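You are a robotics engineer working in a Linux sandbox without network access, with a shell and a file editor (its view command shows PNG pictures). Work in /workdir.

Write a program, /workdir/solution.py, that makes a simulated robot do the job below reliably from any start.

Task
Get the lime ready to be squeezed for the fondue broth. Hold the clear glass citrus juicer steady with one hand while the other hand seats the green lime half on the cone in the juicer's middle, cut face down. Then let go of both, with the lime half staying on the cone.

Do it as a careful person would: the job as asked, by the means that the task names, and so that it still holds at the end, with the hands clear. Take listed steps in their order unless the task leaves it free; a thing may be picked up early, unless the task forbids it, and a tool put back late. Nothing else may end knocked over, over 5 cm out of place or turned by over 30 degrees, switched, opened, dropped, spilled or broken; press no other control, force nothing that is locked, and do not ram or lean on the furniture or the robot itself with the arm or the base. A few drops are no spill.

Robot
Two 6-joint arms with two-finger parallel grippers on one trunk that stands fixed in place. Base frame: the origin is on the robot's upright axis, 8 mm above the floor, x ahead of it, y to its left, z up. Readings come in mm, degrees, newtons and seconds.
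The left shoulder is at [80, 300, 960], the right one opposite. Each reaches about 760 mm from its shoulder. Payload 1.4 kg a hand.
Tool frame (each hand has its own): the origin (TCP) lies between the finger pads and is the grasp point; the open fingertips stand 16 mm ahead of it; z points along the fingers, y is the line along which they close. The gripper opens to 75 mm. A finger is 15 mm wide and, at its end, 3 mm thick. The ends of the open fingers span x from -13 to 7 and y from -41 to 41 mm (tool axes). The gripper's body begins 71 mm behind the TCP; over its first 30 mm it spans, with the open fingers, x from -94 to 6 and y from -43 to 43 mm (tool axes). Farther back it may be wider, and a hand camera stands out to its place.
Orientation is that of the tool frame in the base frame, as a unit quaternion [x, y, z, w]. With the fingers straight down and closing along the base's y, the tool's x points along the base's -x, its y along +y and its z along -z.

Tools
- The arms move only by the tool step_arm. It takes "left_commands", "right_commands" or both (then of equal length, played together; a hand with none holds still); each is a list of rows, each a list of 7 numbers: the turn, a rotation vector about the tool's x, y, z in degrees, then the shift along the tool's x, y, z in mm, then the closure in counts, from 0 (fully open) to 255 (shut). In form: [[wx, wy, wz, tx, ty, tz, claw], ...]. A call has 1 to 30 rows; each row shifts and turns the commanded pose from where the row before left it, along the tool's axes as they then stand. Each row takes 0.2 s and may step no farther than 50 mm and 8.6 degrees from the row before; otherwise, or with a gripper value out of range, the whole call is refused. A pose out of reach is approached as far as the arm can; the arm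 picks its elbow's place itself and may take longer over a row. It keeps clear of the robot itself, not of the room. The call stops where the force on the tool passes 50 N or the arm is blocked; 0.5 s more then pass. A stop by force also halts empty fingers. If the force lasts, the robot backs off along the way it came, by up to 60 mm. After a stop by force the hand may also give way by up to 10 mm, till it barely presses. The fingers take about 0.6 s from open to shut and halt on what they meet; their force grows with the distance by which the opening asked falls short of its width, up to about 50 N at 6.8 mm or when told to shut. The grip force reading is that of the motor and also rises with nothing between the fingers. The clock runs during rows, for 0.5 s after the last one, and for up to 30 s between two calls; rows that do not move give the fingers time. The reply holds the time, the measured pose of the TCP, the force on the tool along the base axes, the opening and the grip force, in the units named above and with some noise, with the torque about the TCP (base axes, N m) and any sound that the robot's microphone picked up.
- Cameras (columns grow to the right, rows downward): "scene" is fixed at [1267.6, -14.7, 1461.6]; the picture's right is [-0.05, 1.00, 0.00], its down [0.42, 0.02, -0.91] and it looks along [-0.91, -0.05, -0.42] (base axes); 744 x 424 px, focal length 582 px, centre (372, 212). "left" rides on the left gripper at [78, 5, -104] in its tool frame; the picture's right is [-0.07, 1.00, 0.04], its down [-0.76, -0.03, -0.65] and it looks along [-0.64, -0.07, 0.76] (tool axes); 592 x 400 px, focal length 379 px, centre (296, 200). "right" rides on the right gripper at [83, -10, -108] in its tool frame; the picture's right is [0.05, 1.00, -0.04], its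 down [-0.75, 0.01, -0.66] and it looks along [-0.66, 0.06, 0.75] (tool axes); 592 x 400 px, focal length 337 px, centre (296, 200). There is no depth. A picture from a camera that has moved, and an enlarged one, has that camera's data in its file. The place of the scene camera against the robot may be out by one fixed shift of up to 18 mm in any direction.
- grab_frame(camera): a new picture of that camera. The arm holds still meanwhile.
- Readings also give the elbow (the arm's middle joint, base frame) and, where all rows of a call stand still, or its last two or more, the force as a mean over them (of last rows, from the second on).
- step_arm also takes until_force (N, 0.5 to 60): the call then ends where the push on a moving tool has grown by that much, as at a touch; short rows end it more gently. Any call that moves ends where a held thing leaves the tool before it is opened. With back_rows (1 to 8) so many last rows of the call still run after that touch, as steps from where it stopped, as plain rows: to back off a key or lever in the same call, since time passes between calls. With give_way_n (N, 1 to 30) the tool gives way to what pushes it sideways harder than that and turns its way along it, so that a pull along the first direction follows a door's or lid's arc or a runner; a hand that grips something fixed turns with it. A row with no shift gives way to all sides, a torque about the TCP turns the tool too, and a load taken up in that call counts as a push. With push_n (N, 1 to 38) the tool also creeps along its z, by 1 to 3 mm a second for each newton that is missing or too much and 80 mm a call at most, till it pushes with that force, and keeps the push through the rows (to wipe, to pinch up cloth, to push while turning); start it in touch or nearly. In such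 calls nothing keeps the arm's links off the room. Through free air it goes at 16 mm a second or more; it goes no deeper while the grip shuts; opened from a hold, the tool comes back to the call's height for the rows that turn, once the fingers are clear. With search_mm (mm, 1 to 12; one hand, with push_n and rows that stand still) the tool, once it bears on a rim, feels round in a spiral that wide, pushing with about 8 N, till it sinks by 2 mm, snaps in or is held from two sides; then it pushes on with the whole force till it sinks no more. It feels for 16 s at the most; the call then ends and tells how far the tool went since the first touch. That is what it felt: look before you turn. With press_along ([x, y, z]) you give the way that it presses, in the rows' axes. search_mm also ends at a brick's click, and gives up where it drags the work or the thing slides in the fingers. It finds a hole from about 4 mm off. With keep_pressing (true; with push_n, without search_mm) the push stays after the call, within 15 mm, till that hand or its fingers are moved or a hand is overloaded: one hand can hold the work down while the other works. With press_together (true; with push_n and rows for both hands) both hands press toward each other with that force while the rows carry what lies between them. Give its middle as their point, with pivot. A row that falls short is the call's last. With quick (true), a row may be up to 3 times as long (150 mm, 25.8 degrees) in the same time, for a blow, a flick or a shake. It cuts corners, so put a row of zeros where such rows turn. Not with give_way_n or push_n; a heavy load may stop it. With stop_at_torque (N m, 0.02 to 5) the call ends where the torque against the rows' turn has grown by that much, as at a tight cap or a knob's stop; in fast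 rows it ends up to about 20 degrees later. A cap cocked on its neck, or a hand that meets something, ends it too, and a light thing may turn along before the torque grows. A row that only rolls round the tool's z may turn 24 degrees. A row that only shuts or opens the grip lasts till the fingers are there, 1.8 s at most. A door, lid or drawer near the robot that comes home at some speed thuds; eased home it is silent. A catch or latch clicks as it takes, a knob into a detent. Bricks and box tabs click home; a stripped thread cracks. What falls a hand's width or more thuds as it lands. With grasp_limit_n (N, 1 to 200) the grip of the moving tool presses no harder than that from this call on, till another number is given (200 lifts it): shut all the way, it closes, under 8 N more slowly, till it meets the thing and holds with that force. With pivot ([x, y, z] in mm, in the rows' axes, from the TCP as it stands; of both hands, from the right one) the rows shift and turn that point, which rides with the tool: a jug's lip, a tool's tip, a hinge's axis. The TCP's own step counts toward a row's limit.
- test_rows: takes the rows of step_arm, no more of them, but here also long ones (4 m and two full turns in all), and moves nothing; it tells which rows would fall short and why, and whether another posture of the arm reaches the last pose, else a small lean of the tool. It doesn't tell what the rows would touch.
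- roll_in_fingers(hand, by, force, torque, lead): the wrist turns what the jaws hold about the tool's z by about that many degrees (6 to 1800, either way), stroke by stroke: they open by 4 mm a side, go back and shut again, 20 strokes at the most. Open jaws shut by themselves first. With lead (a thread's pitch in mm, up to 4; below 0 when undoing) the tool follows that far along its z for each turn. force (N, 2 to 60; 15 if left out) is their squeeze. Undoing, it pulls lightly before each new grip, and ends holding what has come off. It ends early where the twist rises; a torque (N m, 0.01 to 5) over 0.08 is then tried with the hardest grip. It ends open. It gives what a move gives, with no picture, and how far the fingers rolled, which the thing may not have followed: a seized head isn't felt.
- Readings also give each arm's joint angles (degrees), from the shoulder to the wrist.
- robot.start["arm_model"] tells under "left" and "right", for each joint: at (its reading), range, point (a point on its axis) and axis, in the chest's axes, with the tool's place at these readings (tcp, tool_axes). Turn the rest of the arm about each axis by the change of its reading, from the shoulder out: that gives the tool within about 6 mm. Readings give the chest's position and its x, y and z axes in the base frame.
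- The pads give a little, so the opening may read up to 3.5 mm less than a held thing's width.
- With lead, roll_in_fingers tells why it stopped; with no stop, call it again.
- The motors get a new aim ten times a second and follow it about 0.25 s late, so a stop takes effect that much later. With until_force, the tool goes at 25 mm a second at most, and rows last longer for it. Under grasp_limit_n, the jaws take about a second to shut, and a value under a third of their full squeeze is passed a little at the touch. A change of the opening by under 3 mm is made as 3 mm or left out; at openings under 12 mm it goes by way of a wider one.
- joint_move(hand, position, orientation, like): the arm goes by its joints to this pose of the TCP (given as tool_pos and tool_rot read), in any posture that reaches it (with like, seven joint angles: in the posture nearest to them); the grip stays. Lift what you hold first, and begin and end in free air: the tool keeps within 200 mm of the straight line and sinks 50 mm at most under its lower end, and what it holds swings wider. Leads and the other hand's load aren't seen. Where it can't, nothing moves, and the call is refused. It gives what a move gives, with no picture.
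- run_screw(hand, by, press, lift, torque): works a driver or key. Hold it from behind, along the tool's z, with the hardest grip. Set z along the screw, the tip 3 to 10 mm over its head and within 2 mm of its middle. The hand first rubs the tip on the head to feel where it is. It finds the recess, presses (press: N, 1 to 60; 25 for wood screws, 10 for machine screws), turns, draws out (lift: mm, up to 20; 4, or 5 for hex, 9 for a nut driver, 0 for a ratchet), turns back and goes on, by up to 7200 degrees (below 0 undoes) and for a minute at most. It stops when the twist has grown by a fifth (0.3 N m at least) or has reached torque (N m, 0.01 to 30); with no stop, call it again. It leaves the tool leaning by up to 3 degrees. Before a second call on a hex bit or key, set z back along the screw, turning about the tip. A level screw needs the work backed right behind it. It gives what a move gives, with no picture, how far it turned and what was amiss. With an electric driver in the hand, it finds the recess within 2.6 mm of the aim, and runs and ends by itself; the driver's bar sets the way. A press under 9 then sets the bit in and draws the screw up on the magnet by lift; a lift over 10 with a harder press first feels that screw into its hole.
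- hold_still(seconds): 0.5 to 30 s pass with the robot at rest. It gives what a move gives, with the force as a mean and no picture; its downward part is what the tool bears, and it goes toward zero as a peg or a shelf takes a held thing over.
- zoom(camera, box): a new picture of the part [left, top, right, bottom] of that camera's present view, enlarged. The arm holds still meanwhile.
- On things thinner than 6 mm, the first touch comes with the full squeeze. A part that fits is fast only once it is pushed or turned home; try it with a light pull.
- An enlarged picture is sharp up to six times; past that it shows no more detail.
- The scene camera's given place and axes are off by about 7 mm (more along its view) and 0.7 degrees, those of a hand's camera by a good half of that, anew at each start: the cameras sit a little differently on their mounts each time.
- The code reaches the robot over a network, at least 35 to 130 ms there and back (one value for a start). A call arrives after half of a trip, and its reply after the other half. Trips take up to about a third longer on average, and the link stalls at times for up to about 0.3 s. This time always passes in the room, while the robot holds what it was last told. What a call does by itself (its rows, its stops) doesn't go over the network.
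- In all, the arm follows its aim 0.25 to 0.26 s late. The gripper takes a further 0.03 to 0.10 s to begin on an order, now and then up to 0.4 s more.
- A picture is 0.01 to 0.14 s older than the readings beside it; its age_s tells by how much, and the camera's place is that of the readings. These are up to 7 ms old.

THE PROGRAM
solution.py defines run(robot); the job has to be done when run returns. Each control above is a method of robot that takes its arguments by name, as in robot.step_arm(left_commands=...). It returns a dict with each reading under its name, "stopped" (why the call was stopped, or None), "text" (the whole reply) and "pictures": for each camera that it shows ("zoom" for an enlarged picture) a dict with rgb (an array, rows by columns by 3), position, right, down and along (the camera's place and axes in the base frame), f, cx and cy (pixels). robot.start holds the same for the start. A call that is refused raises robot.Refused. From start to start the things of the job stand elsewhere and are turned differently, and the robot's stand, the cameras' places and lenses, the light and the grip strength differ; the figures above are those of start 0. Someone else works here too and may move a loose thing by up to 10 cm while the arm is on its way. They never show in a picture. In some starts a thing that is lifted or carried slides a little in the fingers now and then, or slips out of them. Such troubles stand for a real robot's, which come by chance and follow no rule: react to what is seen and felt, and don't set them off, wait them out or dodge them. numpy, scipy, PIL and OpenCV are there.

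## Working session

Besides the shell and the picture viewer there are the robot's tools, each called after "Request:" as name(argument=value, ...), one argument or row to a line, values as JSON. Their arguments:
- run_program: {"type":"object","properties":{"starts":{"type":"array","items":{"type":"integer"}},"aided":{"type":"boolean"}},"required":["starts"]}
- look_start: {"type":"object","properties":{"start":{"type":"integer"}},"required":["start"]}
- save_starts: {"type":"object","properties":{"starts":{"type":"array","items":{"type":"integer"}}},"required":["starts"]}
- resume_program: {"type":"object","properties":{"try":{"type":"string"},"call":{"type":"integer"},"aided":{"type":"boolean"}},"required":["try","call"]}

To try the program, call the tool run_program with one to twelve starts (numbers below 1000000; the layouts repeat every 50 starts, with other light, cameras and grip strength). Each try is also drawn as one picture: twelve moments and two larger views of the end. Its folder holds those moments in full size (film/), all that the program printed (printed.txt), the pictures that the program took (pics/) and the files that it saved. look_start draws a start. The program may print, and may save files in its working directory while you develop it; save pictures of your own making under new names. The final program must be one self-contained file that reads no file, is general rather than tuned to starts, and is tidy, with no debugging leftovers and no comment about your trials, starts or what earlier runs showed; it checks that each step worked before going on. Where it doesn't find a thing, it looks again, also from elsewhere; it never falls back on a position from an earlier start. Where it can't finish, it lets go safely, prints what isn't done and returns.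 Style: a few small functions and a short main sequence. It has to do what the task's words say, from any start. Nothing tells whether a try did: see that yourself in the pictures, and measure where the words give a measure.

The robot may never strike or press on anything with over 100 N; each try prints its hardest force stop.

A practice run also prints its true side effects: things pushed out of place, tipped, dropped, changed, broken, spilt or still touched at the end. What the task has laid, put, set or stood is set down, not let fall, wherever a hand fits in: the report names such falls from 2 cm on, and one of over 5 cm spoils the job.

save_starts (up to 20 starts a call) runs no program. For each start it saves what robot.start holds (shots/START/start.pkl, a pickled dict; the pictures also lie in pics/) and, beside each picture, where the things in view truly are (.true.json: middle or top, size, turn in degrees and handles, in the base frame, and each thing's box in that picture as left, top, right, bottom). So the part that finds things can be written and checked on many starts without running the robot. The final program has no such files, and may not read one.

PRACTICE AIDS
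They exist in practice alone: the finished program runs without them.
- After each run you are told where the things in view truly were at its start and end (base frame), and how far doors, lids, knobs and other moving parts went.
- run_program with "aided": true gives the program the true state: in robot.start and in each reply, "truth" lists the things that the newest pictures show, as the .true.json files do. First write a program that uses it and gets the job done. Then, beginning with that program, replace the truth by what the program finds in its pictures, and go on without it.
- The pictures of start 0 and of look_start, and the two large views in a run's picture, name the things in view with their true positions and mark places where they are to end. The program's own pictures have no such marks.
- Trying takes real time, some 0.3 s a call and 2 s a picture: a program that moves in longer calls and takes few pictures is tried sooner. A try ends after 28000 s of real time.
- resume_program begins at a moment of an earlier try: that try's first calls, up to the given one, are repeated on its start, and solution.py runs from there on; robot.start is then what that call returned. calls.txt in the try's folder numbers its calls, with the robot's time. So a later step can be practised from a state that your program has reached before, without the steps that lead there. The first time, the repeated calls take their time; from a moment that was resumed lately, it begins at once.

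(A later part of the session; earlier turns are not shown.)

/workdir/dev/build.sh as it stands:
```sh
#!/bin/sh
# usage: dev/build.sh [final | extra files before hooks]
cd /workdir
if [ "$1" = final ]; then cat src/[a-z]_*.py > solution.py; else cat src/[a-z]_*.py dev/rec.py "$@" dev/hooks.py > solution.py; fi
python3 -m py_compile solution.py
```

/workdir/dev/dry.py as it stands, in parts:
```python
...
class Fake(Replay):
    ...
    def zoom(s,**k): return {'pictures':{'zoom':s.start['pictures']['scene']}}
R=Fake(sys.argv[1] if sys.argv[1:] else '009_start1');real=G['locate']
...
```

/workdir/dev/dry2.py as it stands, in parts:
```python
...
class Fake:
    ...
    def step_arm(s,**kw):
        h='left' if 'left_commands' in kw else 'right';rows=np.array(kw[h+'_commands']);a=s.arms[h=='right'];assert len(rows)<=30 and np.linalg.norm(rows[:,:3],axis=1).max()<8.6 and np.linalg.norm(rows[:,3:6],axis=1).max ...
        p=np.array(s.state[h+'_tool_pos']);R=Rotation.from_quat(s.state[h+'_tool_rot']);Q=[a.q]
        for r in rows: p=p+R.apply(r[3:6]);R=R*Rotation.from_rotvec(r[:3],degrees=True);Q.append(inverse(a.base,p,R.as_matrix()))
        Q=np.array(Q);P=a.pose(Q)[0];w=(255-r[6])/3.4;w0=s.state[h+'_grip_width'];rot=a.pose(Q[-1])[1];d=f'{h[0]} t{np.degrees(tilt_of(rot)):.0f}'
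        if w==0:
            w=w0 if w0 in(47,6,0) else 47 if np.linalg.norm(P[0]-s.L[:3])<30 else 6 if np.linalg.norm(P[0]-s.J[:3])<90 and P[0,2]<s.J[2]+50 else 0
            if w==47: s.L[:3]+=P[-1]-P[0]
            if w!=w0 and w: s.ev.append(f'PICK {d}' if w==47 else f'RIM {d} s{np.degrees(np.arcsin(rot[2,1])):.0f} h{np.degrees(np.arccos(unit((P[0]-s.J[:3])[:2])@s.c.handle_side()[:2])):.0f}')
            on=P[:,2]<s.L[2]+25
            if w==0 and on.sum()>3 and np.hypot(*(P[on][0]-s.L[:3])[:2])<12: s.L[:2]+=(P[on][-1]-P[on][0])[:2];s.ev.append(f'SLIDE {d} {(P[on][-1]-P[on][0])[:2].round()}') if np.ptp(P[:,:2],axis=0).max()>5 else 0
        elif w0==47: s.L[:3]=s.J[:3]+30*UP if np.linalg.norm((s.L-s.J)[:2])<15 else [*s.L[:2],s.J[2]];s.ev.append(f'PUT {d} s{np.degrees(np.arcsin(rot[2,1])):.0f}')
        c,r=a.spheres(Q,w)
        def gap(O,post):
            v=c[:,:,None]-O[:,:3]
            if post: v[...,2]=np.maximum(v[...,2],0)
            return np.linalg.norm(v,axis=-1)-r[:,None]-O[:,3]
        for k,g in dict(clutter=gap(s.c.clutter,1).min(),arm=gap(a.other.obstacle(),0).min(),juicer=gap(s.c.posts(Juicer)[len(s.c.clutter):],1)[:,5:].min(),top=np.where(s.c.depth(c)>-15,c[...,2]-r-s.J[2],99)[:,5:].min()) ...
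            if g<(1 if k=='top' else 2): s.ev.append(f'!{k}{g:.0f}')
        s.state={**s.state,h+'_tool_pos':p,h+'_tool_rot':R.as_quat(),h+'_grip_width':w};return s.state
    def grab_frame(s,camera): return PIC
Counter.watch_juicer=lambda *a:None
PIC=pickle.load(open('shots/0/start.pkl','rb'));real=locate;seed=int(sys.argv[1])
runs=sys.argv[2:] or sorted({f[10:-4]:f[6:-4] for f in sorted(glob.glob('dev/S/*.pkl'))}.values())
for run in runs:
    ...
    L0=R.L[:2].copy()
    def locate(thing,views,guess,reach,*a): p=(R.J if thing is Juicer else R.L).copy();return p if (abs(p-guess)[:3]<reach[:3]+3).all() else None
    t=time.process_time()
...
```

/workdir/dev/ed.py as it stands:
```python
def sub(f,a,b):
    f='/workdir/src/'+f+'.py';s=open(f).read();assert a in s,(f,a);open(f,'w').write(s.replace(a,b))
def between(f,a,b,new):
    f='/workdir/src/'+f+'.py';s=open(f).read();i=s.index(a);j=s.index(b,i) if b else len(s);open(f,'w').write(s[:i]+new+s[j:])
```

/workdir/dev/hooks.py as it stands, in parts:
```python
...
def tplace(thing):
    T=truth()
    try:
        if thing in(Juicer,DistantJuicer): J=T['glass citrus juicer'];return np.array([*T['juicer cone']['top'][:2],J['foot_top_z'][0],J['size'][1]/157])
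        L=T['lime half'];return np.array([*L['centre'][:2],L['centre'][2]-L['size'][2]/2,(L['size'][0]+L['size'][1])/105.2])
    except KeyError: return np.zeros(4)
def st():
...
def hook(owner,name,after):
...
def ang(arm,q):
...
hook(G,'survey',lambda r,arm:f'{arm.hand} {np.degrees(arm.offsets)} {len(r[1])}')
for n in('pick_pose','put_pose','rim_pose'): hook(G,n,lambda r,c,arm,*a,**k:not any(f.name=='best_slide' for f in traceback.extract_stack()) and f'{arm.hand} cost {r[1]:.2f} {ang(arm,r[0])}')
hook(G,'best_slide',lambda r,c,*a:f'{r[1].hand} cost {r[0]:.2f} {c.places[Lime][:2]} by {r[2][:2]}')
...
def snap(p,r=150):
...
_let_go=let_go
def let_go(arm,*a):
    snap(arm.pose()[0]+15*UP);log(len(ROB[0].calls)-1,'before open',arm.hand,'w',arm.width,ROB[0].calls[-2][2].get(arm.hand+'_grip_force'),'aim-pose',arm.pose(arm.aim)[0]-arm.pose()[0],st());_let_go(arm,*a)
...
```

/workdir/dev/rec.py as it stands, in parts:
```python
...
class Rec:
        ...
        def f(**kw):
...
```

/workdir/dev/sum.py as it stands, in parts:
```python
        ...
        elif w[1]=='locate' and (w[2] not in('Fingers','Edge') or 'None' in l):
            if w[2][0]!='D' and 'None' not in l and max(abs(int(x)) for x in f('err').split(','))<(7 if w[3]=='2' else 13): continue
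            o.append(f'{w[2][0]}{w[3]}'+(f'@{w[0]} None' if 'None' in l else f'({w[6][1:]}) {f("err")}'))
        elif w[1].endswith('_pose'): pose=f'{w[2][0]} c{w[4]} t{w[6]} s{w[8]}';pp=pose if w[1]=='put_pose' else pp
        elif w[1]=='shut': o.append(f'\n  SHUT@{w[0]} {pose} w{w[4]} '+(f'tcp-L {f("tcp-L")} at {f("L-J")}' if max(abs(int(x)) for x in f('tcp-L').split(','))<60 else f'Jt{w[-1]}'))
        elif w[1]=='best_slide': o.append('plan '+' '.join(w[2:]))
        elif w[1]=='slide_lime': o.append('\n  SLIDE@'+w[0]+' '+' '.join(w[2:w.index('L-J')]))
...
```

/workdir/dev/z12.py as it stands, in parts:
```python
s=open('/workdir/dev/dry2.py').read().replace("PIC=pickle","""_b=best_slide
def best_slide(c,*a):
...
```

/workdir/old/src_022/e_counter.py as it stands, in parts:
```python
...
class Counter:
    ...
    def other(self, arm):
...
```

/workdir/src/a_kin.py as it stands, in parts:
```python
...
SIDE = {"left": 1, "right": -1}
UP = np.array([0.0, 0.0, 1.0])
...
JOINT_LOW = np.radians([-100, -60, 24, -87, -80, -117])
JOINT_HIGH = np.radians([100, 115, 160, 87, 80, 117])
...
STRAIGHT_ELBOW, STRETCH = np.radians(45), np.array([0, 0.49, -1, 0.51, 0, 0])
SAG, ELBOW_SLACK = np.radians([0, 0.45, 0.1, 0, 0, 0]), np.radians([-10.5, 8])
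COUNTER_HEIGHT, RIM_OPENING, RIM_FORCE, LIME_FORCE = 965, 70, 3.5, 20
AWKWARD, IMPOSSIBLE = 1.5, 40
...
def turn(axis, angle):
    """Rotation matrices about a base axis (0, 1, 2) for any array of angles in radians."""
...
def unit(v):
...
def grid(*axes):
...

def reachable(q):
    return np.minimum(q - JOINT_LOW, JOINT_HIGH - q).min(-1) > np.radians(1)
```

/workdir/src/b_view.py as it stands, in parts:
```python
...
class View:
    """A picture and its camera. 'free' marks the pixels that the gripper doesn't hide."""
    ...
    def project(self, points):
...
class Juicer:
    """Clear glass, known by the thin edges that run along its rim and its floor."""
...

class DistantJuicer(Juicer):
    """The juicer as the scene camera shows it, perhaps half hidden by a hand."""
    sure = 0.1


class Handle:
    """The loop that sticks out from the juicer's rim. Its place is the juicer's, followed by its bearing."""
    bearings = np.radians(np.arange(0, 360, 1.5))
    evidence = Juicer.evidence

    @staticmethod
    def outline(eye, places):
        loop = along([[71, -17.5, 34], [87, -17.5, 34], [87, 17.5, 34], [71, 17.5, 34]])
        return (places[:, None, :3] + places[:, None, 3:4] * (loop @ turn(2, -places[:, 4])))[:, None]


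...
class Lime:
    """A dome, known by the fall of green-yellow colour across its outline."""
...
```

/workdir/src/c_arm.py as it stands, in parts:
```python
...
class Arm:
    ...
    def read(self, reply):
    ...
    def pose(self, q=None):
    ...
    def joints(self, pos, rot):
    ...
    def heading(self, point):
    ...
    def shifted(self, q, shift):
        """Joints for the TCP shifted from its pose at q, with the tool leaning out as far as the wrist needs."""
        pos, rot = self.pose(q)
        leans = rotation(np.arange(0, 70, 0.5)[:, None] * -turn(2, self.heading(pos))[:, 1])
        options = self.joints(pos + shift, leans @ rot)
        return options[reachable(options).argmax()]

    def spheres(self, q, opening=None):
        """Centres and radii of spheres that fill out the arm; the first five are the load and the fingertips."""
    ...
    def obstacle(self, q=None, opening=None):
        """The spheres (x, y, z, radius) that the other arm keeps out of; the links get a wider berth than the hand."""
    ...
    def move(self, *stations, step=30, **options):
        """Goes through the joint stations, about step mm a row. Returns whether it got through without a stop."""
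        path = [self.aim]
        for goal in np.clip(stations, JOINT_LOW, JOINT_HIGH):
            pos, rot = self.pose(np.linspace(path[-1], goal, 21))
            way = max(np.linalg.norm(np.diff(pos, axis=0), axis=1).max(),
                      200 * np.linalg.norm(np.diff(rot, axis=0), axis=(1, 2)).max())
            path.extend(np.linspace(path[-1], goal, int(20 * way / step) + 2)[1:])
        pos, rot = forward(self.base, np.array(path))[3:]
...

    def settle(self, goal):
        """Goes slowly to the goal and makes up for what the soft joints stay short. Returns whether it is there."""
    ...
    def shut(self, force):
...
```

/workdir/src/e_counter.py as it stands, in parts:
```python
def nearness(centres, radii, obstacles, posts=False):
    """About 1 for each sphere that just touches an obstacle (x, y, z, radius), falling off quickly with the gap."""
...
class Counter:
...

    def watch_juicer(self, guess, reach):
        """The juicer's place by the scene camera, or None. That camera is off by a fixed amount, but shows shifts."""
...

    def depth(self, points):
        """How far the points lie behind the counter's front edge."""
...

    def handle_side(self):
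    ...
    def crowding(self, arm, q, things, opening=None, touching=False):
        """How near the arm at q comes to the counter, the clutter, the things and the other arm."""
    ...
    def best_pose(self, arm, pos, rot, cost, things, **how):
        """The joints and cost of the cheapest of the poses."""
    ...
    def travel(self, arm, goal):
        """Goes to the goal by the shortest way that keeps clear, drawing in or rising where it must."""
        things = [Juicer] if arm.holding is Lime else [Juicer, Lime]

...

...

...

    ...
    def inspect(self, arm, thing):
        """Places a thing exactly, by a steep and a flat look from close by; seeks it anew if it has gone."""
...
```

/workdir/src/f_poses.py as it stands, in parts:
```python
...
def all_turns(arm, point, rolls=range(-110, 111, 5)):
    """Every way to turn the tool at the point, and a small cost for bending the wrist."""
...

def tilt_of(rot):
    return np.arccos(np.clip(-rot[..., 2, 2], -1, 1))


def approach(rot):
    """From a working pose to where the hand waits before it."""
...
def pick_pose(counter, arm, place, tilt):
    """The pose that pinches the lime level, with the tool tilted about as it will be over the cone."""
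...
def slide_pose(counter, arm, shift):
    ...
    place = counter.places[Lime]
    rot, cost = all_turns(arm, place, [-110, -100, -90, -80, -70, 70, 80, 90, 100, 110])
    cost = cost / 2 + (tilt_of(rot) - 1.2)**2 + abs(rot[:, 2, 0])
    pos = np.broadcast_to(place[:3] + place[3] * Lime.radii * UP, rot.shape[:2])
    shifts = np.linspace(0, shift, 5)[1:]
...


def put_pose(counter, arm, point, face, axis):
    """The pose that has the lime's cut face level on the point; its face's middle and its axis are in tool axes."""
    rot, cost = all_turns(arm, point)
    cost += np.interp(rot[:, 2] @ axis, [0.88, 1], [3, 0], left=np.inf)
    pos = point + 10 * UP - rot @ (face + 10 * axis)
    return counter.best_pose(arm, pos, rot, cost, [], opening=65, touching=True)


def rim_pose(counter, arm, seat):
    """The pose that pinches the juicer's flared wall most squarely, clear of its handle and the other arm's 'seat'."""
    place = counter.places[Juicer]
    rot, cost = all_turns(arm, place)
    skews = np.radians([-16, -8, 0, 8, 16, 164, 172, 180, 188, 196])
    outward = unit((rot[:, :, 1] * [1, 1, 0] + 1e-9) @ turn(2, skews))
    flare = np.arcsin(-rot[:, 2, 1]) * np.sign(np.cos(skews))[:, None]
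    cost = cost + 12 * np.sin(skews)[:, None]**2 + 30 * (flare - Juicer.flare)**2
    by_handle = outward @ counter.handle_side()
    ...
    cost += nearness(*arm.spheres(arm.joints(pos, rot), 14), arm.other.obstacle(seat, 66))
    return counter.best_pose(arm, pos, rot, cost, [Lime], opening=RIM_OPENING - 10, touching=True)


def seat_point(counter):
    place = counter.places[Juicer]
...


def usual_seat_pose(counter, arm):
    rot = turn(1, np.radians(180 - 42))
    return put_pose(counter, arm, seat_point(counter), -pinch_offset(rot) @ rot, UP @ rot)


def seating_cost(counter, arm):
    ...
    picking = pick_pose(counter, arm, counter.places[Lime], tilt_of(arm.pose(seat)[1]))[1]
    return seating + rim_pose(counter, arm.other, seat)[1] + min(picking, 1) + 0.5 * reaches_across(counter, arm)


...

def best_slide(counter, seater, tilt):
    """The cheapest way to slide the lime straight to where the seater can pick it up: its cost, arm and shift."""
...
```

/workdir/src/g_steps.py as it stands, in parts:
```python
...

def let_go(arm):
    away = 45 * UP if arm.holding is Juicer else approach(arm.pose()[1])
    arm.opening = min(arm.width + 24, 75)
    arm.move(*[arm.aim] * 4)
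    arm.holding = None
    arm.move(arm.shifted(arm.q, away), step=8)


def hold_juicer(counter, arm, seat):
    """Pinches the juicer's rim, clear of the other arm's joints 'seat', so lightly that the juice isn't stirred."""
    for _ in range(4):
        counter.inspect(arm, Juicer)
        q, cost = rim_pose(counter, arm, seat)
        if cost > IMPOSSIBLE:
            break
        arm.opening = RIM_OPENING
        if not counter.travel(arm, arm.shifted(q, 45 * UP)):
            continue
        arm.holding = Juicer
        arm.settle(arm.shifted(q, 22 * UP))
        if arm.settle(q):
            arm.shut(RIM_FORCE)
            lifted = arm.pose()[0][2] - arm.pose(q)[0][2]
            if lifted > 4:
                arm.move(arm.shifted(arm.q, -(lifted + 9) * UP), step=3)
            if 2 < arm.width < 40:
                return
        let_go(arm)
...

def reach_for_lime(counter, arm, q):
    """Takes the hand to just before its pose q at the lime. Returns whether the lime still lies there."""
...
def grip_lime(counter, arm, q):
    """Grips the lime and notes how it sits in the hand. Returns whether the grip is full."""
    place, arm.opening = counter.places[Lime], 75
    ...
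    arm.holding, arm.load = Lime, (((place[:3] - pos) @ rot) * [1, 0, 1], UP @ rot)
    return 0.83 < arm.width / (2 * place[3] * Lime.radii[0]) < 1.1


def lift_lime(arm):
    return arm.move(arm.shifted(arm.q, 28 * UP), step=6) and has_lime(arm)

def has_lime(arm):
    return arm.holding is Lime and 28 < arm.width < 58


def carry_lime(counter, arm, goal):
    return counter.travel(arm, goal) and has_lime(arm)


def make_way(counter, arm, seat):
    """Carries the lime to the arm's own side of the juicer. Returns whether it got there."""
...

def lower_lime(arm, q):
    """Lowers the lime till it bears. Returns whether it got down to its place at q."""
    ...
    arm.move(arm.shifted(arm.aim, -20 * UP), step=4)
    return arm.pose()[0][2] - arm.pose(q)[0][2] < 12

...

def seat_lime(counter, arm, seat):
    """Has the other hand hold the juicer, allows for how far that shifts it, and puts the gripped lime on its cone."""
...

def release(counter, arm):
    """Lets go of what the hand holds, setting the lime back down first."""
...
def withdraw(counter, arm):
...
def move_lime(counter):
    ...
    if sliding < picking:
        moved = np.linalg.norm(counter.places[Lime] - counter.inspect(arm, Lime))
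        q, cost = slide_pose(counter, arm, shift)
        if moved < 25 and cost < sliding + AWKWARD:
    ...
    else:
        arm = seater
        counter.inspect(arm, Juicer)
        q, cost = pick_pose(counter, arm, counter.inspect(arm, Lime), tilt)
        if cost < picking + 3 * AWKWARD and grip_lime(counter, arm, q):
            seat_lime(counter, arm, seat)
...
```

```bash
cd /workdir && cat > /tmp/e.py <<'EOF'
exec(open('dev/ed.py').read())
sub('a_kin','965, 70, 3.5, 20','965, 70, 3.5, 7')
sub('a_kin','''def reachable(q):''','''def within_limits(q):
    """The nearest joint angles that the arm can take; it gives up reach rather than height."""
    return np.clip(q + np.minimum(q[..., 2:3] - JOINT_LOW[2], 0) * STRETCH, JOINT_LOW, JOINT_HIGH)


def reachable(q):''')
sub('c_arm','return options[reachable(options).argmax()]','return within_limits(options[reachable(options).argmax()])')
sub('c_arm','np.clip(stations, JOINT_LOW, JOINT_HIGH)','within_limits(np.array(stations))')
between('b_view','class DistantJuicer','class Handle','''class HiddenJuicer(Juicer):
    """The juicer where the hands may hide much of it."""
    sure = 0.12


''')
between('e_counter','    def watch_juicer','    def depth','''    def scene_view(self):
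        """An enlarged picture of the juicer by the scene camera."""
        scene, point = View(self.robot.start["pictures"]["scene"]), self.places[Juicer][:3]
        size = np.array(scene.grey.shape[::-1])
        half = size * min(0.22 * scene.f / np.linalg.norm(point - scene.pos), 0.5)
        middle = np.clip(scene.project(point + 20 * UP), half, size - half)
        box = np.r_[middle - half, middle + half].round().tolist()
        return View(self.robot.zoom(camera="scene", box=box)["pictures"]["zoom"])

    def witnesses(self, arm):
        """Those of the waiting arm's camera and the scene camera that show the juicer, each with its error."""
        place = self.places[Juicer]
        sightings = [(look, locate(HiddenJuicer, [look()], place, np.array(reach), 6000))
                     for look, reach in ((arm.look, [14, 14, 8, 0]), (self.scene_view, [60, 60, 0, 0]))]
        return [(look, (seen - place)[:3]) for look, seen in sightings if seen is not None]

    def follow_juicer(self, witnesses):
        """Corrects the juicer's place by how far the witnesses have seen it shift."""
        views = [look() for look, _ in witnesses]
        for view, (_, error) in zip(views, witnesses):
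            view.pos -= error
        place = locate(HiddenJuicer, views, self.places[Juicer], np.array([35, 35, 0, 0]))
        if place is not None:
            self.places[Juicer] = place

''')
sub('e_counter','things = [Juicer] if arm.holding is Lime else [Juicer, Lime]','things = [Juicer] if Lime in (arm.holding, arm.other.holding) else [Juicer, Lime]')
sub('f_poses','''def tilt_of(rot):''','''def flat_turns(arm, point):
    """Every way to lay the back of the shut fingers on the point, and its cost."""
    rot, cost = all_turns(arm, point, [-110, -100, -90, -80, -70, 70, 80, 90, 100, 110])
    return rot, cost / 2 + (tilt_of(rot) - 1.2)**2 + abs(rot[:, 2, 0])


def tilt_of(rot):''')
sub('f_poses','''    rot, cost = all_turns(arm, place, [-110, -100, -90, -80, -70, 70, 80, 90, 100, 110])
    cost = cost / 2 + (tilt_of(rot) - 1.2)**2 + abs(rot[:, 2, 0])
''','''    rot, cost = flat_turns(arm, place)
''')
sub('f_poses','[-16, -8, 0, 8, 16, 164, 172, 180, 188, 196]','[-7, 0, 7, 173, 180, 187]')
sub('f_poses','12 * np.sin(skews)','50 * np.sin(skews)')
sub('f_poses','cost, [Lime], opening=RIM_OPENING','cost, [], opening=RIM_OPENING')
sub('f_poses','''def seat_point(counter):''','''def press_pose(counter, arm, seat):
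    """The pose that lays the back of the shut fingers on the near side of the juicer's rim."""
    place = counter.places[Juicer]
    rot, cost = flat_turns(arm, place)
    outward = unit(rot[:, :, 2] * [-1, -1, 0] + 1e-9)
    pos = place[:3] + place[3] * (Juicer.rim_radius * outward + Juicer.rim_height * UP) + 4 * UP
    cost += np.interp(outward @ counter.handle_side(), [0.8, 0.95], [0, 1])
    cost += nearness(*arm.spheres(arm.joints(pos, rot), 0), arm.other.obstacle(seat, 66))
    return counter.best_pose(arm, pos, rot, cost, [], opening=0, touching=True)


def hold_pose(counter, arm, seat):
    """A pinch on the rim or, where none will do, a press on it: the joints, the opening to come with and the cost."""
    (pinch, pinching), (press, pressing) = rim_pose(counter, arm, seat), press_pose(counter, arm, seat)
    return min((pinch, RIM_OPENING, pinching), (press, 0, pressing + 2 * AWKWARD), key=lambda hold: hold[2])


def waiting_pose(counter, arm, seat, hold):
    """Where the lime waits near the cone, out of the way of the other arm as it comes down to its joints 'hold'."""
    shifts = grid(np.arange(-80, 1, 20), SIDE[arm.hand] * np.arange(0, 121, 20), [46, 90])
    stations = np.array([arm.shifted(seat, shift) for shift in shifts])
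    coming = np.vstack([arm.other.obstacle(arm.other.shifted(hold, rise * UP), 100) for rise in (0, 45, 90)])
    cost = counter.crowding(arm, stations, [Juicer]) + nearness(*arm.spheres(stations), coming)
    return stations[(cost + np.linalg.norm(shifts, axis=1) / 300).argmin()]


def seat_point(counter):''')
between('f_poses','    return seating + rim_pose','def best_slide','''    across = (counter.places[Lime] - counter.places[Juicer])[1] * SIDE[arm.hand] < 0
    return seating + hold_pose(counter, arm.other, seat)[2] + min(picking, 1) + 0.5 * across


''')
between('g_steps','def let_go','def reach_for_lime','''def let_go(arm):
    away = 45 * UP if arm.holding is Juicer else approach(arm.pose()[1])
    if arm.width > 2:
        arm.opening = min(arm.width + 24, 75)
        arm.move(*[arm.aim] * 4)
    arm.holding = None
    arm.move(arm.shifted(arm.q, away), step=8)


def hold_juicer(counter, arm, q, opening):
    """Pinches the rim, or with shut fingers presses on it, too lightly to stir the juice. Returns whether it holds."""
    arm.opening = opening
    if not counter.travel(arm, arm.shifted(q, 45 * UP)):
        return False
    arm.holding = Juicer
    arm.settle(arm.shifted(q, 22 * UP))
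    if not opening:
        return arm.move(arm.shifted(q, -16 * UP), step=3) and abs(height_over(arm, q)) < 9
    if not arm.settle(q):
        return False
    arm.shut(RIM_FORCE)
    if height_over(arm, q) > 4:
        arm.move(arm.shifted(arm.q, -(height_over(arm, q) + 9) * UP), step=3)
    return 2 < arm.width < 40


''')
sub('g_steps','def let_go','''def height_over(arm, q):
    return arm.pose()[0][2] - arm.pose(q)[0][2]


def let_go''')
sub('g_steps','return arm.pose()[0][2] - arm.pose(q)[0][2] < 12','return height_over(arm, q) < 12')
between('g_steps','def lift_lime','def lower_lime','''def has_lime(arm):
    return arm.holding is Lime and 28 < arm.width < 58


def carry_lime(counter, arm, goal):
    return counter.travel(arm, goal) and has_lime(arm)


''')
between('g_steps','def seat_lime','def release','''def seat_lime(counter, arm, seat, most_cost):
    """Brings the lime up to the juicer, has the other hand hold that, and lowers the lime onto the cone.

    Each hand goes by its own sighting of the juicer, as each arm has its own small errors.
    """
    counter.inspect(arm.other, Juicer)
    hold, opening, holding = hold_pose(counter, arm.other, seat)
    withdraw(counter, arm.other)
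    counter.inspect(arm, Juicer)
    pick, picking = pick_pose(counter, arm, counter.inspect(arm, Lime), tilt_of(arm.pose(seat)[1]))
    if holding > IMPOSSIBLE or picking > most_cost or not grip_lime(counter, arm, pick):
        return
    witnesses = carry_lime(counter, arm, waiting_pose(counter, arm, seat, hold)) and counter.witnesses(arm)
    if witnesses and hold_juicer(counter, arm.other, hold, opening):
        counter.follow_juicer(witnesses)
        q = put_pose(counter, arm, seat_point(counter), *arm.load)[0]
        if carry_lime(counter, arm, arm.shifted(q, 42 * UP)) and lower_lime(arm, q):
            counter.places[Lime][:3] = seat_point(counter)
            let_go(arm)
    withdraw(counter, arm.other)
    release(counter, arm)
    counter.inspect(arm, Juicer)


''')
sub('g_steps','''    """Grips the lime and notes how it sits in the hand. Returns whether the grip is full."""''','''    """Grips the lime, notes how it sits in the hand and lifts it a little. Returns whether it has it."""''')
sub('g_steps','''    return 0.83 < arm.width / (2 * place[3] * Lime.radii[0]) < 1.1
''','''    full = 0.83 < arm.width / (2 * place[3] * Lime.radii[0]) < 1.1
    return full and arm.move(arm.shifted(arm.q, 28 * UP), step=6) and has_lime(arm)
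''')
between('g_steps','        arm = seater\n','    counter.inspect(arm, Lime)\n    withdraw','''        arm = seater
        seat_lime(counter, arm, seat, picking + 3 * AWKWARD)
        release(counter, arm)
''')
s=open('dev/hooks.py').read().replace('DistantJuicer','HiddenJuicer').replace("'put_pose','rim_pose')","'put_pose','rim_pose','press_pose')")
s+='''
hook(G,'hold_juicer',lambda r,c,arm,q,o:(o or snap(arm.pose()[0])) and f'{arm.hand} {r} open {o} {ang(arm,q)} over {height_over(arm,q):.0f} w {arm.width} {st()}')
'''
open('dev/hooks.py','w').write(s)
s=open('dev/sum.py').read().replace("w[2][0]!='D'","w[2][0]!='H'").replace("elif w[1]=='best_slide'","""elif w[1]=='hold_juicer': o.append(f'\\n  HOLD@{w[0]} {w[2][0]} {w[3]} o{w[5]} t{w[7]} s{w[9]} up{w[15]} w{w[17]} wait {f("L-J")} Jt{w[-1]}')
        elif w[1]=='best_slide'""").replace("elif w[1]=='shut':","elif w[1]=='shut' and float(w[4])>30:")
open('dev/sum.py','w').write(s)
s=open('dev/dry2.py').read().replace("Counter.watch_juicer=lambda *a:None","Counter.scene_view=lambda *a:View(PIC['pictures']['scene'])").replace("R.J if thing is Juicer else R.L","R.L if thing is Lime else R.J")
s=s.replace("runs=sys.argv[2:]","""_h=hold_juicer
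def hold_juicer(c,a,q,o): R.ev.append(f'wait{(R.L-R.J)[:3].round()}');r=_h(c,a,q,o);o or R.ev.append(f'PRESS t{np.degrees(tilt_of(a.pose(q)[1])):.0f}');return r or not o
runs=sys.argv[2:]""")
open('dev/dry2.py','w').write(s)
EOF
python3 /tmp/e.py && dev/build.sh && export OMP_NUM_THREADS=1; (python3 dev/dry.py; python3 dev/dry2.py 0 022_start6 022_start8 022_start9 009_start1) & python3 dev/dry2.py 0 009_start33 022_start19 022_start22 009_start14 009_start4; wait
```

```text
33 [755. 132.] [ 666. -166.] | the two hands can't both reach the juicer 2s
The lime half sits on the cone.
cpu 34.396203941
19 [729.  83.] [719. -99.] | SLIDE r t62 [-68.  79.] SLIDE r t62 [-43.  50.] | PICK l t56 wait[-18.  27.  76.] PRESS t72 !juicer-3 !top-6 PUT l t66 s23 !juicer-7 !top-6 !juicer-7 !top-6 True 19s
6 [538. 272.] [ 589. -146.] | SLIDE l t62 [-50.  70.] | PICK l t40 wait[ 2. 60. 74.] RIM r t64 s27 h172 PUT l t42 s-0 True 25s
22 [586. 222.] [679.  10.] | SLIDE r t62 [-70.  30.] | PICK l t44 wait[ 5. 62. 80.] RIM r t66 s27 h118 PUT l t46 s0 True 20s
8 [607. 153.] [ 646. -183.] | SLIDE r t62 [-55.  79.] SLIDE r t62 [-35.  51.] | PICK l t43 wait[ 1. 58. 75.] RIM r t60 s26 h148 PUT l t45 s1 True 21s
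14 [627. 119.] [789. -48.] | | !clutter-5 SLIDE r t80 [-89.  -4.] !clutter-5 !top-16 SLIDE r t80 [-122.   -6.] !top-16 !top-2 | PICK l t44 wait[ 2. 43. 78.] RIM r t58 s25 h8 PUT l t44 s-0 True 32s
9 [655. 104.] [594. -95.] | PICK l t55 wait[-5. 68. 76.] RIM r t60 s21 h81 PUT l t56 s-4 True 10s
4 [553. -52.] [391. -85.] | PICK l t42 wait[-22.  43.  80.] RIM r t40 s22 h66 PUT l t46 s0 True 12s
1 [444. 211.] [539. -20.] | PICK r t46 wait[-19. -40.  76.] RIM l t42 s-20 h158 PUT r t54 s-0 True 11s
```

```bash
cd /workdir && cat > /tmp/e.py <<'EOF'
exec(open('dev/ed.py').read())
between('f_poses','def put_pose','def rim_pose','''def put_pose(counter, arm, point, face, axis):
    """The pose that has the lime's cut face level on the point, or at full stretch just short of it.

    The middle of that face and the lime's axis are given in tool axes.
    """
    rot, cost = all_turns(arm, point)
    cost += np.interp(rot[:, 2] @ axis, [0.88, 1], [3, 0], left=np.inf)
    pos, short = point + 10 * UP - rot @ (face + 10 * axis), turn(2, arm.heading(point)) @ [-3, 0, 7]
    poses = [counter.best_pose(arm, pos + n * short, rot, cost + n, [], opening=65, touching=True) for n in range(3)]
    return min(poses, key=lambda pose: pose[1])


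''')
sub('f_poses','''    rot = turn(1, np.radians(180 - 42))
    return put_pose(counter, arm, seat_point(counter), -''','''    point = seat_point(counter)
    rot = turn(1, np.radians(180 - np.interp(np.linalg.norm(point - arm.base), [580, 680], [42, 52])))
    return put_pose(counter, arm, point, -''')
s=open('dev/dry2.py').read().replace("elif w0==47: s.L[:3]=","elif w0==47: s.ev.append(f'at{(s.L-s.J)[:3].round()}');s.L[:3]=")
open('dev/dry2.py','w').write(s)
EOF
python3 /tmp/e.py && dev/build.sh && export OMP_NUM_THREADS=1; python3 dev/dry2.py 0 022_start19 022_start9 & python3 dev/dry2.py 0 009_start33 022_start27; wait
```

```text
19 [729.  83.] [719. -99.] | SLIDE r t62 [-68.  79.] SLIDE r t62 [-43.  50.] | PICK l t56 wait[-21.  28.  83.] PRESS t72 !top-5 at[-5.  2. 37.] PUT l t67 s5 !top-5 True 20s
33 [755. 132.] [ 666. -166.] | SLIDE r t62 [-74.  41.] SLIDE r t62 [-17.   9.] | PICK l t58 wait[-91.  85. 140.] !clutter2 !top-15 PRESS t86 !arm-0 !top-10 at[-5.  2. 38.] PUT l t70 s19 !arm-0 !top-10 !arm-0 !top-10 !clutter2 !arm-17 !top-15 !clutter-6 !arm-20 True 22s
9 [655. 104.] [594. -95.] | PICK l t55 wait[-5. 68. 75.] RIM r t60 s21 h83 at[ 0.  0. 24.] PUT l t56 s-4 True 11s
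27 [551. 126.] [747.  29.] | SLIDE r t74 [-80. -31.] !top-11 SLIDE r t74 [-51. -20.] !top-11 | PICK r t46 wait[-16. -39.  74.] RIM l t56 s-21 h97 at[ 1. -1. 23.] PUT r t53 s-0 True 24s
```

Request:
run_program(
  starts=[19,33,22,9,31,6],
  aided=true,
)

```text
start 19: the program ran to its end; ended at 285 s after 172 calls; force stops 0; side effects: none; picture: runs/033_start19/film.png
truly, at the start (base frame, mm): glass citrus juicer middle [720.0, 78.0, 1002.0], turned 122.0 degrees; lime half middle [719.0, -99.0, 992.0], turned 138.0 degrees; juicer cone top [729.0, 83.0, 1005.0], turned -99.0 degrees; wooden spoon middle [767.0, -415.0, 984.0], turned -1.0 degrees
truly, at the end (base frame, mm): glass citrus juicer middle [722.0, 79.0, 1002.0], turned 123.0 degrees; lime half middle [730.0, 86.0, 1022.0], turned 101.0 degrees; juicer cone top [730.0, 85.0, 1005.0], turned -98.0 degrees
truly, parts that move: four zone key slides from 0 (shut) to 2 (open) mm: -0 at the start, -0 to -0 on the way, -0 at the end; three zone key slides from 0 (shut) to 2 (open) mm: -0 at the start, -0 to -0 on the way, -0 at the end; top utensil unit drawer slides from 0 (shut) to 511 (open) mm: 0 at the start, 0 to 0 on the way, 0 at the end; spring onion leaf turns from -70 (shut) to 70 (open) degrees: 0 at the start, 0 to 0 on the way, 0 at the end; spring onion leaf turns from -70 (shut) to 70 (open) degrees: 0 at the start, 0 to 0 on the way, 0 at the end; spring onion leaf turns from -70 (shut) to 70 (open) degrees: -0.1 at the start, -0.1 to -0.1 on the way, -0.1 at the end; spring onion leaf turns from -70 (shut) to 70 (open) degrees: -0.1 at the start, -0.1 to -0.1 on the way, -0.1 at the end; spring onion leaf turns from -70 (shut) to 70 (open) degrees: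 -0.1 at the start, -0.1 to -0.1 on the way, -0.1 at the end
The lime half sits on the cone.

start 33: the program ran to its end; ended at 407 s after 212 calls; force stops 0; side effects: none; picture: runs/033_start33/film.png
truly, at the start (base frame, mm): glass citrus juicer middle [754.0, 121.0, 988.0], turned 172.0 degrees; lime half middle [666.0, -166.0, 978.0], turned 108.0 degrees; juicer cone top [755.0, 132.0, 991.0], turned -49.0 degrees; cumin jar middle [596.0, 269.0, 1015.0], turned -126.0 degrees; lid middle [596.0, 269.0, 1063.0], turned -126.0 degrees; measuring jug middle [710.0, 439.0, 1045.0], turned -24.0 degrees; chilli sauce bottle middle [609.0, -12.0, 1058.0], turned -100.0 degrees; store cupboard door middle [559.0, -505.0, 541.0], turned to 0.0 degrees (shut 0.0, open 108.0); lid middle [609.0, -12.0, 1150.0], turned -100.0 degrees
truly, at the end (base frame, mm): glass citrus juicer middle [754.0, 122.0, 988.0], turned 172.0 degrees; lime half middle [756.0, 132.0, 1008.0], turned 119.0 degrees; juicer cone top [755.0, 132.0, 991.0], turned -49.0 degrees; lid middle [596.0, 269.0, 1063.0], turned -126.0 degrees; cumin jar middle [596.0, 269.0, 1015.0], turned -126.0 degrees; lid middle [609.0, -12.0, 1150.0], turned -100.0 degrees; measuring jug middle [710.0, 439.0, 1045.0], turned -24.0 degrees; chilli sauce bottle middle [609.0, -12.0, 1058.0], turned -100.0 degrees; wooden spoon middle [696.0, -425.0, 969.0], turned -7.0 degrees
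truly, parts that move: store cupboard door turns from 0 (shut) to 108 (open) degrees: 0 at the start, 0 to 0 on the way, 0 at the end; top utensil unit drawer slides from 0 (shut) to 511 (open) mm: 0 at the start, 0 to 0 on the way, 0 at the end; spring onion leaf turns from -70 (shut) to 70 (open) degrees: 0 at the start, 0 to 0 on the way, 0 at the end; spring onion leaf turns from -70 (shut) to 70 (open) degrees: 0 at the start, 0 to 0 on the way, 0 at the end; spring onion leaf turns from -70 (shut) to 70 (open) degrees: -0.1 at the start, -0.1 to -0.1 on the way, -0.1 at the end; spring onion leaf turns from -70 (shut) to 70 (open) degrees: -0.1 at the start, -0.1 to -0.1 on the way, -0.1 at the end; spring onion leaf turns from -70 (shut) to 70 (open) degrees: 0 at the start, 0 to 0 on the way, 0 at the end; four zone key slides from 0 (shut) to 2 (open) mm: -0 at the start, -0 to -0 on the way, -0 at the end
The lime half sits on the cone.

start 22: the program ran to its end; ended at 294 s after 175 calls; force stops 0; side effects: none; picture: runs/033_start22/film.png
truly, at the start (base frame, mm): glass citrus juicer middle [595.0, 226.0, 995.0], turned -61.0 degrees; lime half middle [679.0, 10.0, 985.0], turned 48.0 degrees; juicer cone top [586.0, 222.0, 998.0], turned 78.0 degrees; wooden spoon middle [608.0, -395.0, 976.0], turned -9.0 degrees; funnel middle [627.0, 508.0, 1038.0], turned 34.0 degrees; store cupboard door middle [469.0, -470.0, 548.0], turned to 0.0 degrees (shut 0.0, open 108.0)
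truly, at the end (base frame, mm): glass citrus juicer middle [595.0, 223.0, 995.0], turned -59.0 degrees; lime half middle [587.0, 217.0, 1015.0], turned 13.0 degrees; juicer cone top [586.0, 218.0, 998.0], turned 80.0 degrees; wooden spoon middle [608.0, -395.0, 976.0], turned -9.0 degrees; funnel middle [627.0, 508.0, 1038.0], turned 34.0 degrees
truly, parts that move: store cupboard door turns from 0 (shut) to 108 (open) degrees: 0 at the start, 0 to 0 on the way, 0 at the end; spring onion leaf turns from -70 (shut) to 70 (open) degrees: 0 at the start, 0 to 0 on the way, 0 at the end; spring onion leaf turns from -70 (shut) to 70 (open) degrees: 0 at the start, 0 to 0 on the way, 0 at the end; spring onion leaf turns from -70 (shut) to 70 (open) degrees: -0.1 at the start, -0.1 to -0.1 on the way, -0.1 at the end; top utensil unit drawer slides from 0 (shut) to 510 (open) mm: 0 at the start, 0 to 0 on the way, 0 at the end; spring onion leaf turns from -70 (shut) to 70 (open) degrees: -0.1 at the start, -0.1 to -0.1 on the way, -0.1 at the end; spring onion leaf turns from -70 (shut) to 70 (open) degrees: 0 at the start, 0 to 0 on the way, 0 at the end; second utensil unit drawer slides from 0 (shut) to 510 (open) mm: 0 at the start, 0 to 0 on the way, 0 at the end
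The lime half sits on the cone.

start 9: the program ran to its end; ended at 425 s after 247 calls; force stops 0; side effects: none; picture: runs/033_start9/film.png
truly, at the start (base frame, mm): glass citrus juicer middle [665.0, 102.0, 1000.0], turned -96.0 degrees; lime half middle [594.0, -95.0, 990.0], turned 113.0 degrees; juicer cone top [655.0, 104.0, 1003.0], turned 43.0 degrees; wooden spoon middle [656.0, -349.0, 981.0], turned -30.0 degrees; store cupboard door middle [545.0, -436.0, 555.0], turned to 0.0 degrees (shut 0.0, open 108.0); top utensil unit drawer middle [773.0, 136.0, 843.0], slid to 0.0 (shut 0.0, open 508.0); chilli sauce bottle middle [778.0, 336.0, 1078.0], turned -157.0 degrees; fondue pot middle [697.0, -599.0, 1028.0], turned -72.0 degrees
truly, at the end (base frame, mm): glass citrus juicer middle [665.0, 110.0, 1000.0], turned -93.0 degrees; lime half middle [656.0, 110.0, 1019.0], turned 60.0 degrees; juicer cone top [655.0, 111.0, 1003.0], turned 46.0 degrees; wooden spoon middle [656.0, -349.0, 981.0], turned -30.0 degrees; lid middle [778.0, 336.0, 1177.0], turned -157.0 degrees; chilli sauce bottle middle [778.0, 336.0, 1078.0], turned -157.0 degrees
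truly, parts that move: store cupboard door turns from 0 (shut) to 108 (open) degrees: 0 at the start, 0 to 0 on the way, 0 at the end; top utensil unit drawer slides from 0 (shut) to 508 (open) mm: 0 at the start, 0 to 0 on the way, 0 at the end; spring onion leaf turns from -70 (shut) to 70 (open) degrees: 0 at the start, 0 to 0 on the way, 0 at the end; spring onion leaf turns from -70 (shut) to 70 (open) degrees: 0 at the start, 0 to 0 on the way, 0 at the end; spring onion leaf turns from -70 (shut) to 70 (open) degrees: -0 at the start, -0 to -0 on the way, -0 at the end; spring onion leaf turns from -70 (shut) to 70 (open) degrees: -0 at the start, -0 to -0 on the way, -0 at the end; spring onion leaf turns from -70 (shut) to 70 (open) degrees: -0 at the start, -0 to -0 on the way, -0 at the end; spring onion leaf turns from -70 (shut) to 70 (open) degrees: 0 at the start, 0 to 0 on the way, 0 at the end
The lime half sits on the cone.

start 31: the program ran to its end; ended at 317 s after 197 calls; force stops 0; side effects: none; picture: runs/033_start31/film.png
truly, at the start (base frame, mm): glass citrus juicer middle [454.0, 77.0, 861.0], turned -27.0 degrees; lime half middle [538.0, -105.0, 853.0], turned 76.0 degrees; juicer cone top [450.0, 69.0, 864.0], turned 112.0 degrees; four zone key middle [414.0, 324.0, 842.0], slid to -0.0 (shut 0.0, open 1.0); three zone key middle [414.0, 367.0, 842.0], slid to -0.0 (shut 0.0, open 1.0); two zone key middle [414.0, 409.0, 842.0], slid to -0.0 (shut 0.0, open 1.0); wooden spoon middle [493.0, -443.0, 845.0], turned -6.0 degrees; lemongrass stalk middle [623.0, -236.0, 842.0], turned -4.0 degrees; lemongrass stalk middle [650.0, -319.0, 842.0], turned 19.0 degrees; small garnish bowl middle [671.0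, -388.0, 855.0], turned -90.0 degrees; saucepan middle [678.0, 368.0, 892.0], turned 151.0 degrees; spring onion middle [680.0, 69.0, 866.0], turned -97.0 degrees; fondue pot middle [512.0, -655.0, 886.0], turned -70.0 degrees; spring onion middle [715.0, 46.0, 866.0], turned -98.0 degrees; spring onion leaf middle [723.0, -55.0, 862.0], turned to 0.0 degrees (shut -70.0, open 70.0); spring onion leaf middle [747.0, -71.0, 866.0], turned to -0.1 degrees (shut -70.0, open 70.0)
truly, at the end (base frame, mm): glass citrus juicer middle [454.0, 77.0, 861.0], turned -27.0 degrees; lime half middle [450.0, 69.0, 878.0], turned 102.0 degrees; juicer cone top [450.0, 69.0, 864.0], turned 112.0 degrees; four zone key middle [414.0, 324.0, 842.0], slid to -0.0 (shut 0.0, open 1.0); three zone key middle [414.0, 367.0, 842.0], slid to -0.0 (shut 0.0, open 1.0); wooden spoon middle [493.0, -443.0, 845.0], turned -6.0 degrees
truly, parts that move: four zone key slides from 0 (shut) to 1 (open) mm: -0 at the start, -0 to -0 on the way, -0 at the end; three zone key slides from 0 (shut) to 1 (open) mm: -0 at the start, -0 to -0 on the way, -0 at the end; two zone key slides from 0 (shut) to 1 (open) mm: -0 at the start, -0 to -0 on the way, -0 at the end; spring onion leaf turns from -70 (shut) to 70 (open) degrees: 0 at the start, 0 to 0 on the way, 0 at the end; spring onion leaf turns from -70 (shut) to 70 (open) degrees: -0.1 at the start, -0.1 to -0.1 on the way, -0.1 at the end; spring onion leaf turns from -70 (shut) to 70 (open) degrees: 0 at the start, 0 to 0 on the way, 0 at the end; spring onion leaf turns from -70 (shut) to 70 (open) degrees: -0.1 at the start, -0.1 to -0.1 on the way, -0.1 at the end; top utensil unit drawer slides from 0 (shut) to 445 (open) mm: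 0 at the start, 0 to 0 on the way, 0 at the end
The lime half sits on the cone.

start 6: the program ran to its end; ended at 280 s after 171 calls; force stops 0; side effects: none; picture: runs/033_start6/film.png
truly, at the start (base frame, mm): glass citrus juicer middle [537.0, 282.0, 966.0], turned 8.0 degrees; lime half middle [589.0, -146.0, 957.0], turned 102.0 degrees; juicer cone top [538.0, 272.0, 969.0], turned 147.0 degrees; fondue pot middle [555.0, -564.0, 994.0], turned -75.0 degrees; lid middle [498.0, -213.0, 1038.0], turned -137.0 degrees; curry jar middle [498.0, -213.0, 992.0], turned -137.0 degrees; wooden spoon middle [553.0, -330.0, 948.0], turned -11.0 degrees
truly, at the end (base frame, mm): glass citrus juicer middle [534.0, 274.0, 966.0], turned 12.0 degrees; lime half middle [535.0, 265.0, 985.0], turned 89.0 degrees; juicer cone top [536.0, 264.0, 969.0], turned 151.0 degrees; lid middle [498.0, -213.0, 1038.0], turned -137.0 degrees; curry jar middle [498.0, -213.0, 992.0], turned -137.0 degrees; wooden spoon middle [553.0, -330.0, 948.0], turned -11.0 degrees; four zone key middle [532.0, 527.0, 945.0], slid to -0.0 (shut 0.0, open 2.0); fondue pot middle [555.0, -564.0, 994.0], turned -75.0 degrees; three zone key middle [535.0, 574.0, 945.0], slid to -0.0 (shut 0.0, open 2.0); two zone key middle [539.0, 620.0, 945.0], slid to -0.0 (shut 0.0, open 2.0)
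truly, parts that move: spring onion leaf turns from -70 (shut) to 70 (open) degrees: 0 at the start, 0 to 0 on the way, 0 at the end; spring onion leaf turns from -70 (shut) to 70 (open) degrees: 0 at the start, 0 to 0 on the way, 0 at the end; top utensil unit drawer slides from 0 (shut) to 494 (open) mm: 0 at the start, 0 to 0 on the way, 0 at the end; kitchen scale tare button slides from 0 (shut) to 2 (open) mm: -0 at the start, -0 to -0 on the way, -0 at the end; spring onion leaf turns from -70 (shut) to 70 (open) degrees: -0.1 at the start, -0.1 to -0.1 on the way, -0.1 at the end; four zone key slides from 0 (shut) to 2 (open) mm: -0 at the start, -0 to -0 on the way, -0 at the end; three zone key slides from 0 (shut) to 2 (open) mm: -0 at the start, -0 to -0 on the way, -0 at the end; two zone key slides from 0 (shut) to 2 (open) mm: -0 at the start, -0 to -0 on the way, -0 at the end
The lime half sits on the cone.
```

```bash
cd /workdir && python3 dev/sum.py 033 | cut -c1-700; python3 dev/a3.py 033
```

```text
== 033_start19 plan right cost 1.58 [ 714.7 -104.8] by [-90 90]; 
  SLIDE@94 right tilt 62 slope 62 q4 5 q5 86 by [-90 90] err [ 9.3 -5.5 5.3]; J2(.40) 1,8,1; 
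  SHUT@129 l c0.76 t60 s0 w49.9 tcp-L 4,6,12 at -88,-102,0; H1(.35) -4,18,5; H1(.35) 4,-22,1; settle@142 2,-1,-13; over -26,22,75 t11; 
  HOLD@144 r True o0 t72 s-72 up1 w0.0 wait -27,20,75 Jt0; H2(.20) 2,7,1; over -3,-2,60 t25; over -3,-2,47 t25; OPEN@152 l c2.43 t66 s23 -5,-8,35 Jt0; OPEN@155 w0.0 F41.4 Jt0; L2(.74) 9,4,-6
== 033_start22 plan right cost 0.46 [681.2 12.2] by [-70 30]; 
  SLIDE@91 right tilt 62 slope 62 q4 2 q5 85 by [-70 30] err [15.7 -9.5 2.5]; 
  SHUT@124 l c0.04 t48 s0 w48.9 tcp-L 3,-4,23 at 39,-187,0; H1(.35) -1,-4,5; H1(.31) -19,11,-1; settle@139 0,0,-4; 
  HOLD@141 r True o70 t66 s27 up1 w6.2 wait 1,73,64 Jt0; H2(.27) 5,4,-1; over 5,17,54 t2; settle@152 5,-1,11; over 10,15,53 t2; OPEN@154 l c0.29 t50 s0 2,-1,31 Jt0; OPEN@157 w6.5 F4.8 Jt0; L2(.61) 8,3,-2
== 033_start31 
  SHUT@104 r c0.00 t40 s0 w42.2 tcp-L 4,3,14 at 87,-171,0; !! 107 step_arm {'stopped': 'stopped in row 6 (right hand): the held t; OPEN@109 w0.6 F0.1 Jt0; 
  SHUT@149 r c0.00 t40 s0 w43.2 tcp-L 0,-1,16 at 78,-169,0; H1(.33) -2,1,0; H1(.35) -5,-8,2; 
  HOLD@164 l True o70 t54 s-20 up-2 w5.1 wait -46,-19,64 Jt0; H2(.25) -3,-1,2; over -4,0,55 t2; over -3,2,42 t2; OPEN@175 r c0.06 t42 s0 0,1,26 Jt0; OPEN@178 w5.4 F8.4 Jt0
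== 033_start33 J12(.43) -3,-13,3; plan right cost 3.27 [ 661.7 -171.1] by [-90 30]; 
  SLIDE@92 right tilt 60 slope 60 q4 5 q5 90 by [-90 30] err [11.5 -5. 3.3]; plan right cost 4.17 [ 590.8 -141.6] by [-10 -10]; 
  SLIDE@112 right tilt 62 slope -62 q4 -6 q5 -85 by [-10 -10] err [3. 9.3 2.1]; plan right cost 3.53 [ 585.7 -146.5] by [-10 10]; 
  SLIDE@132 right tilt 62 slope -62 q4 -6 q5 -85 by [-10 10] err [ 4.2 -4.9 3.9]; plan right cost 4.04 [ 583.8 -143.4] by [-10 10]; handle 40; handle 40; 
  SHUT@167 l c1.09 t60 s0 w49.9 tcp-L -2,3,16 at -175,-276,0; H1@173 None; H1(.46) -2,-11,1; settle@182 1,0,-6; 
  HOLD@184 r True o0 t82 s82 up3 w0.0 wait -14,49,134 Jt0; H1(.40) 1,-1,1; over -9,2,74 t19; over -8,1,61 t17; OPEN@191 l c9.99 t70 s14 -7,0,42 Jt0; OPEN@194 w0.0 F43.5 Jt0; handle 40
== 033_start6 plan left cost 0.50 [ 586.8 -149.8] by [-50 70]; 
  SLIDE@90 left tilt 62 slope -62 q4 -13 q5 -83 by [-50 70] err [ 1.4 -9.3 0.7]; 
  SHUT@127 l c0.01 t42 s0 w47.3 tcp-L -3,5,17 at 1,-360,0; H1(.27) 2,0,-2; H1(.39) 15,2,-2; 
  HOLD@140 r True o70 t64 s31 up-4 w7.9 wait 6,65,60 Jt3; H2(.22) 2,3,-2; over 0,0,52 t2; over 2,2,38 t2; OPEN@150 l c0.27 t44 s0 -1,0,30 Jt0; OPEN@153 w8.6 F6.7 Jt0
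== 033_start9 
  SHUT@103 l c0.08 t54 s0 w49.0 tcp-L 1,4,12 at -61,-199,0; !! 106 step_arm {'stopped': 'stopped in row 12 (left hand): the held t; OPEN@108 w0.0 F35.6 Jt0; L2@121 None; plan right cost 2.22 [634.5 2.2] by [-10 -30]; 
  SLIDE@157 right tilt 58 slope 58 q4 13 q5 83 by [-10 -30] err [ 2.1 13.9 1.9]; J2(.47) 5,-7,3; 
  SHUT@191 l c0.68 t60 s0 w49.6 tcp-L 2,5,9 at -33,-122,0; H1(.37) -5,6,0; H1(.35) 4,-19,-6; settle@204 -2,4,4; 
  HOLD@212 r True o70 t60 s26 up3 w5.9 wait -3,47,76 Jt0; H2(.30) 4,2,-6; over 5,-5,55 t8; over 2,-4,41 t8; OPEN@226 l c0.26 t58 s0 3,-3,32 Jt0; OPEN@229 w5.9 F6.6 Jt0
033_start19 143r/w0:1,2,0,0 151l/w50:2,0,-1,0 153l/w74:-1,0,2,0
033_start22 140r/w6:-3,-5,2,0 153l/w49:3,0,-1,0
033_start31
033_start33
033_start6 139r/w8:-4,-7,5,3 144l/w46:0,1,0,-3 149l/w46:3,-2,-1,0
033_start9 205r/w70:2,1,0,0 211r/w6:-3,7,4,0
```

```bash
cd /workdir && cp -r src old/src_033; python3 dev/mont.py /tmp/m.png 2 640 $(for s in 19 33; do ls runs/033_start$s/pics/*zoom.png | tail -2; done)
```

```text
(no output)
```

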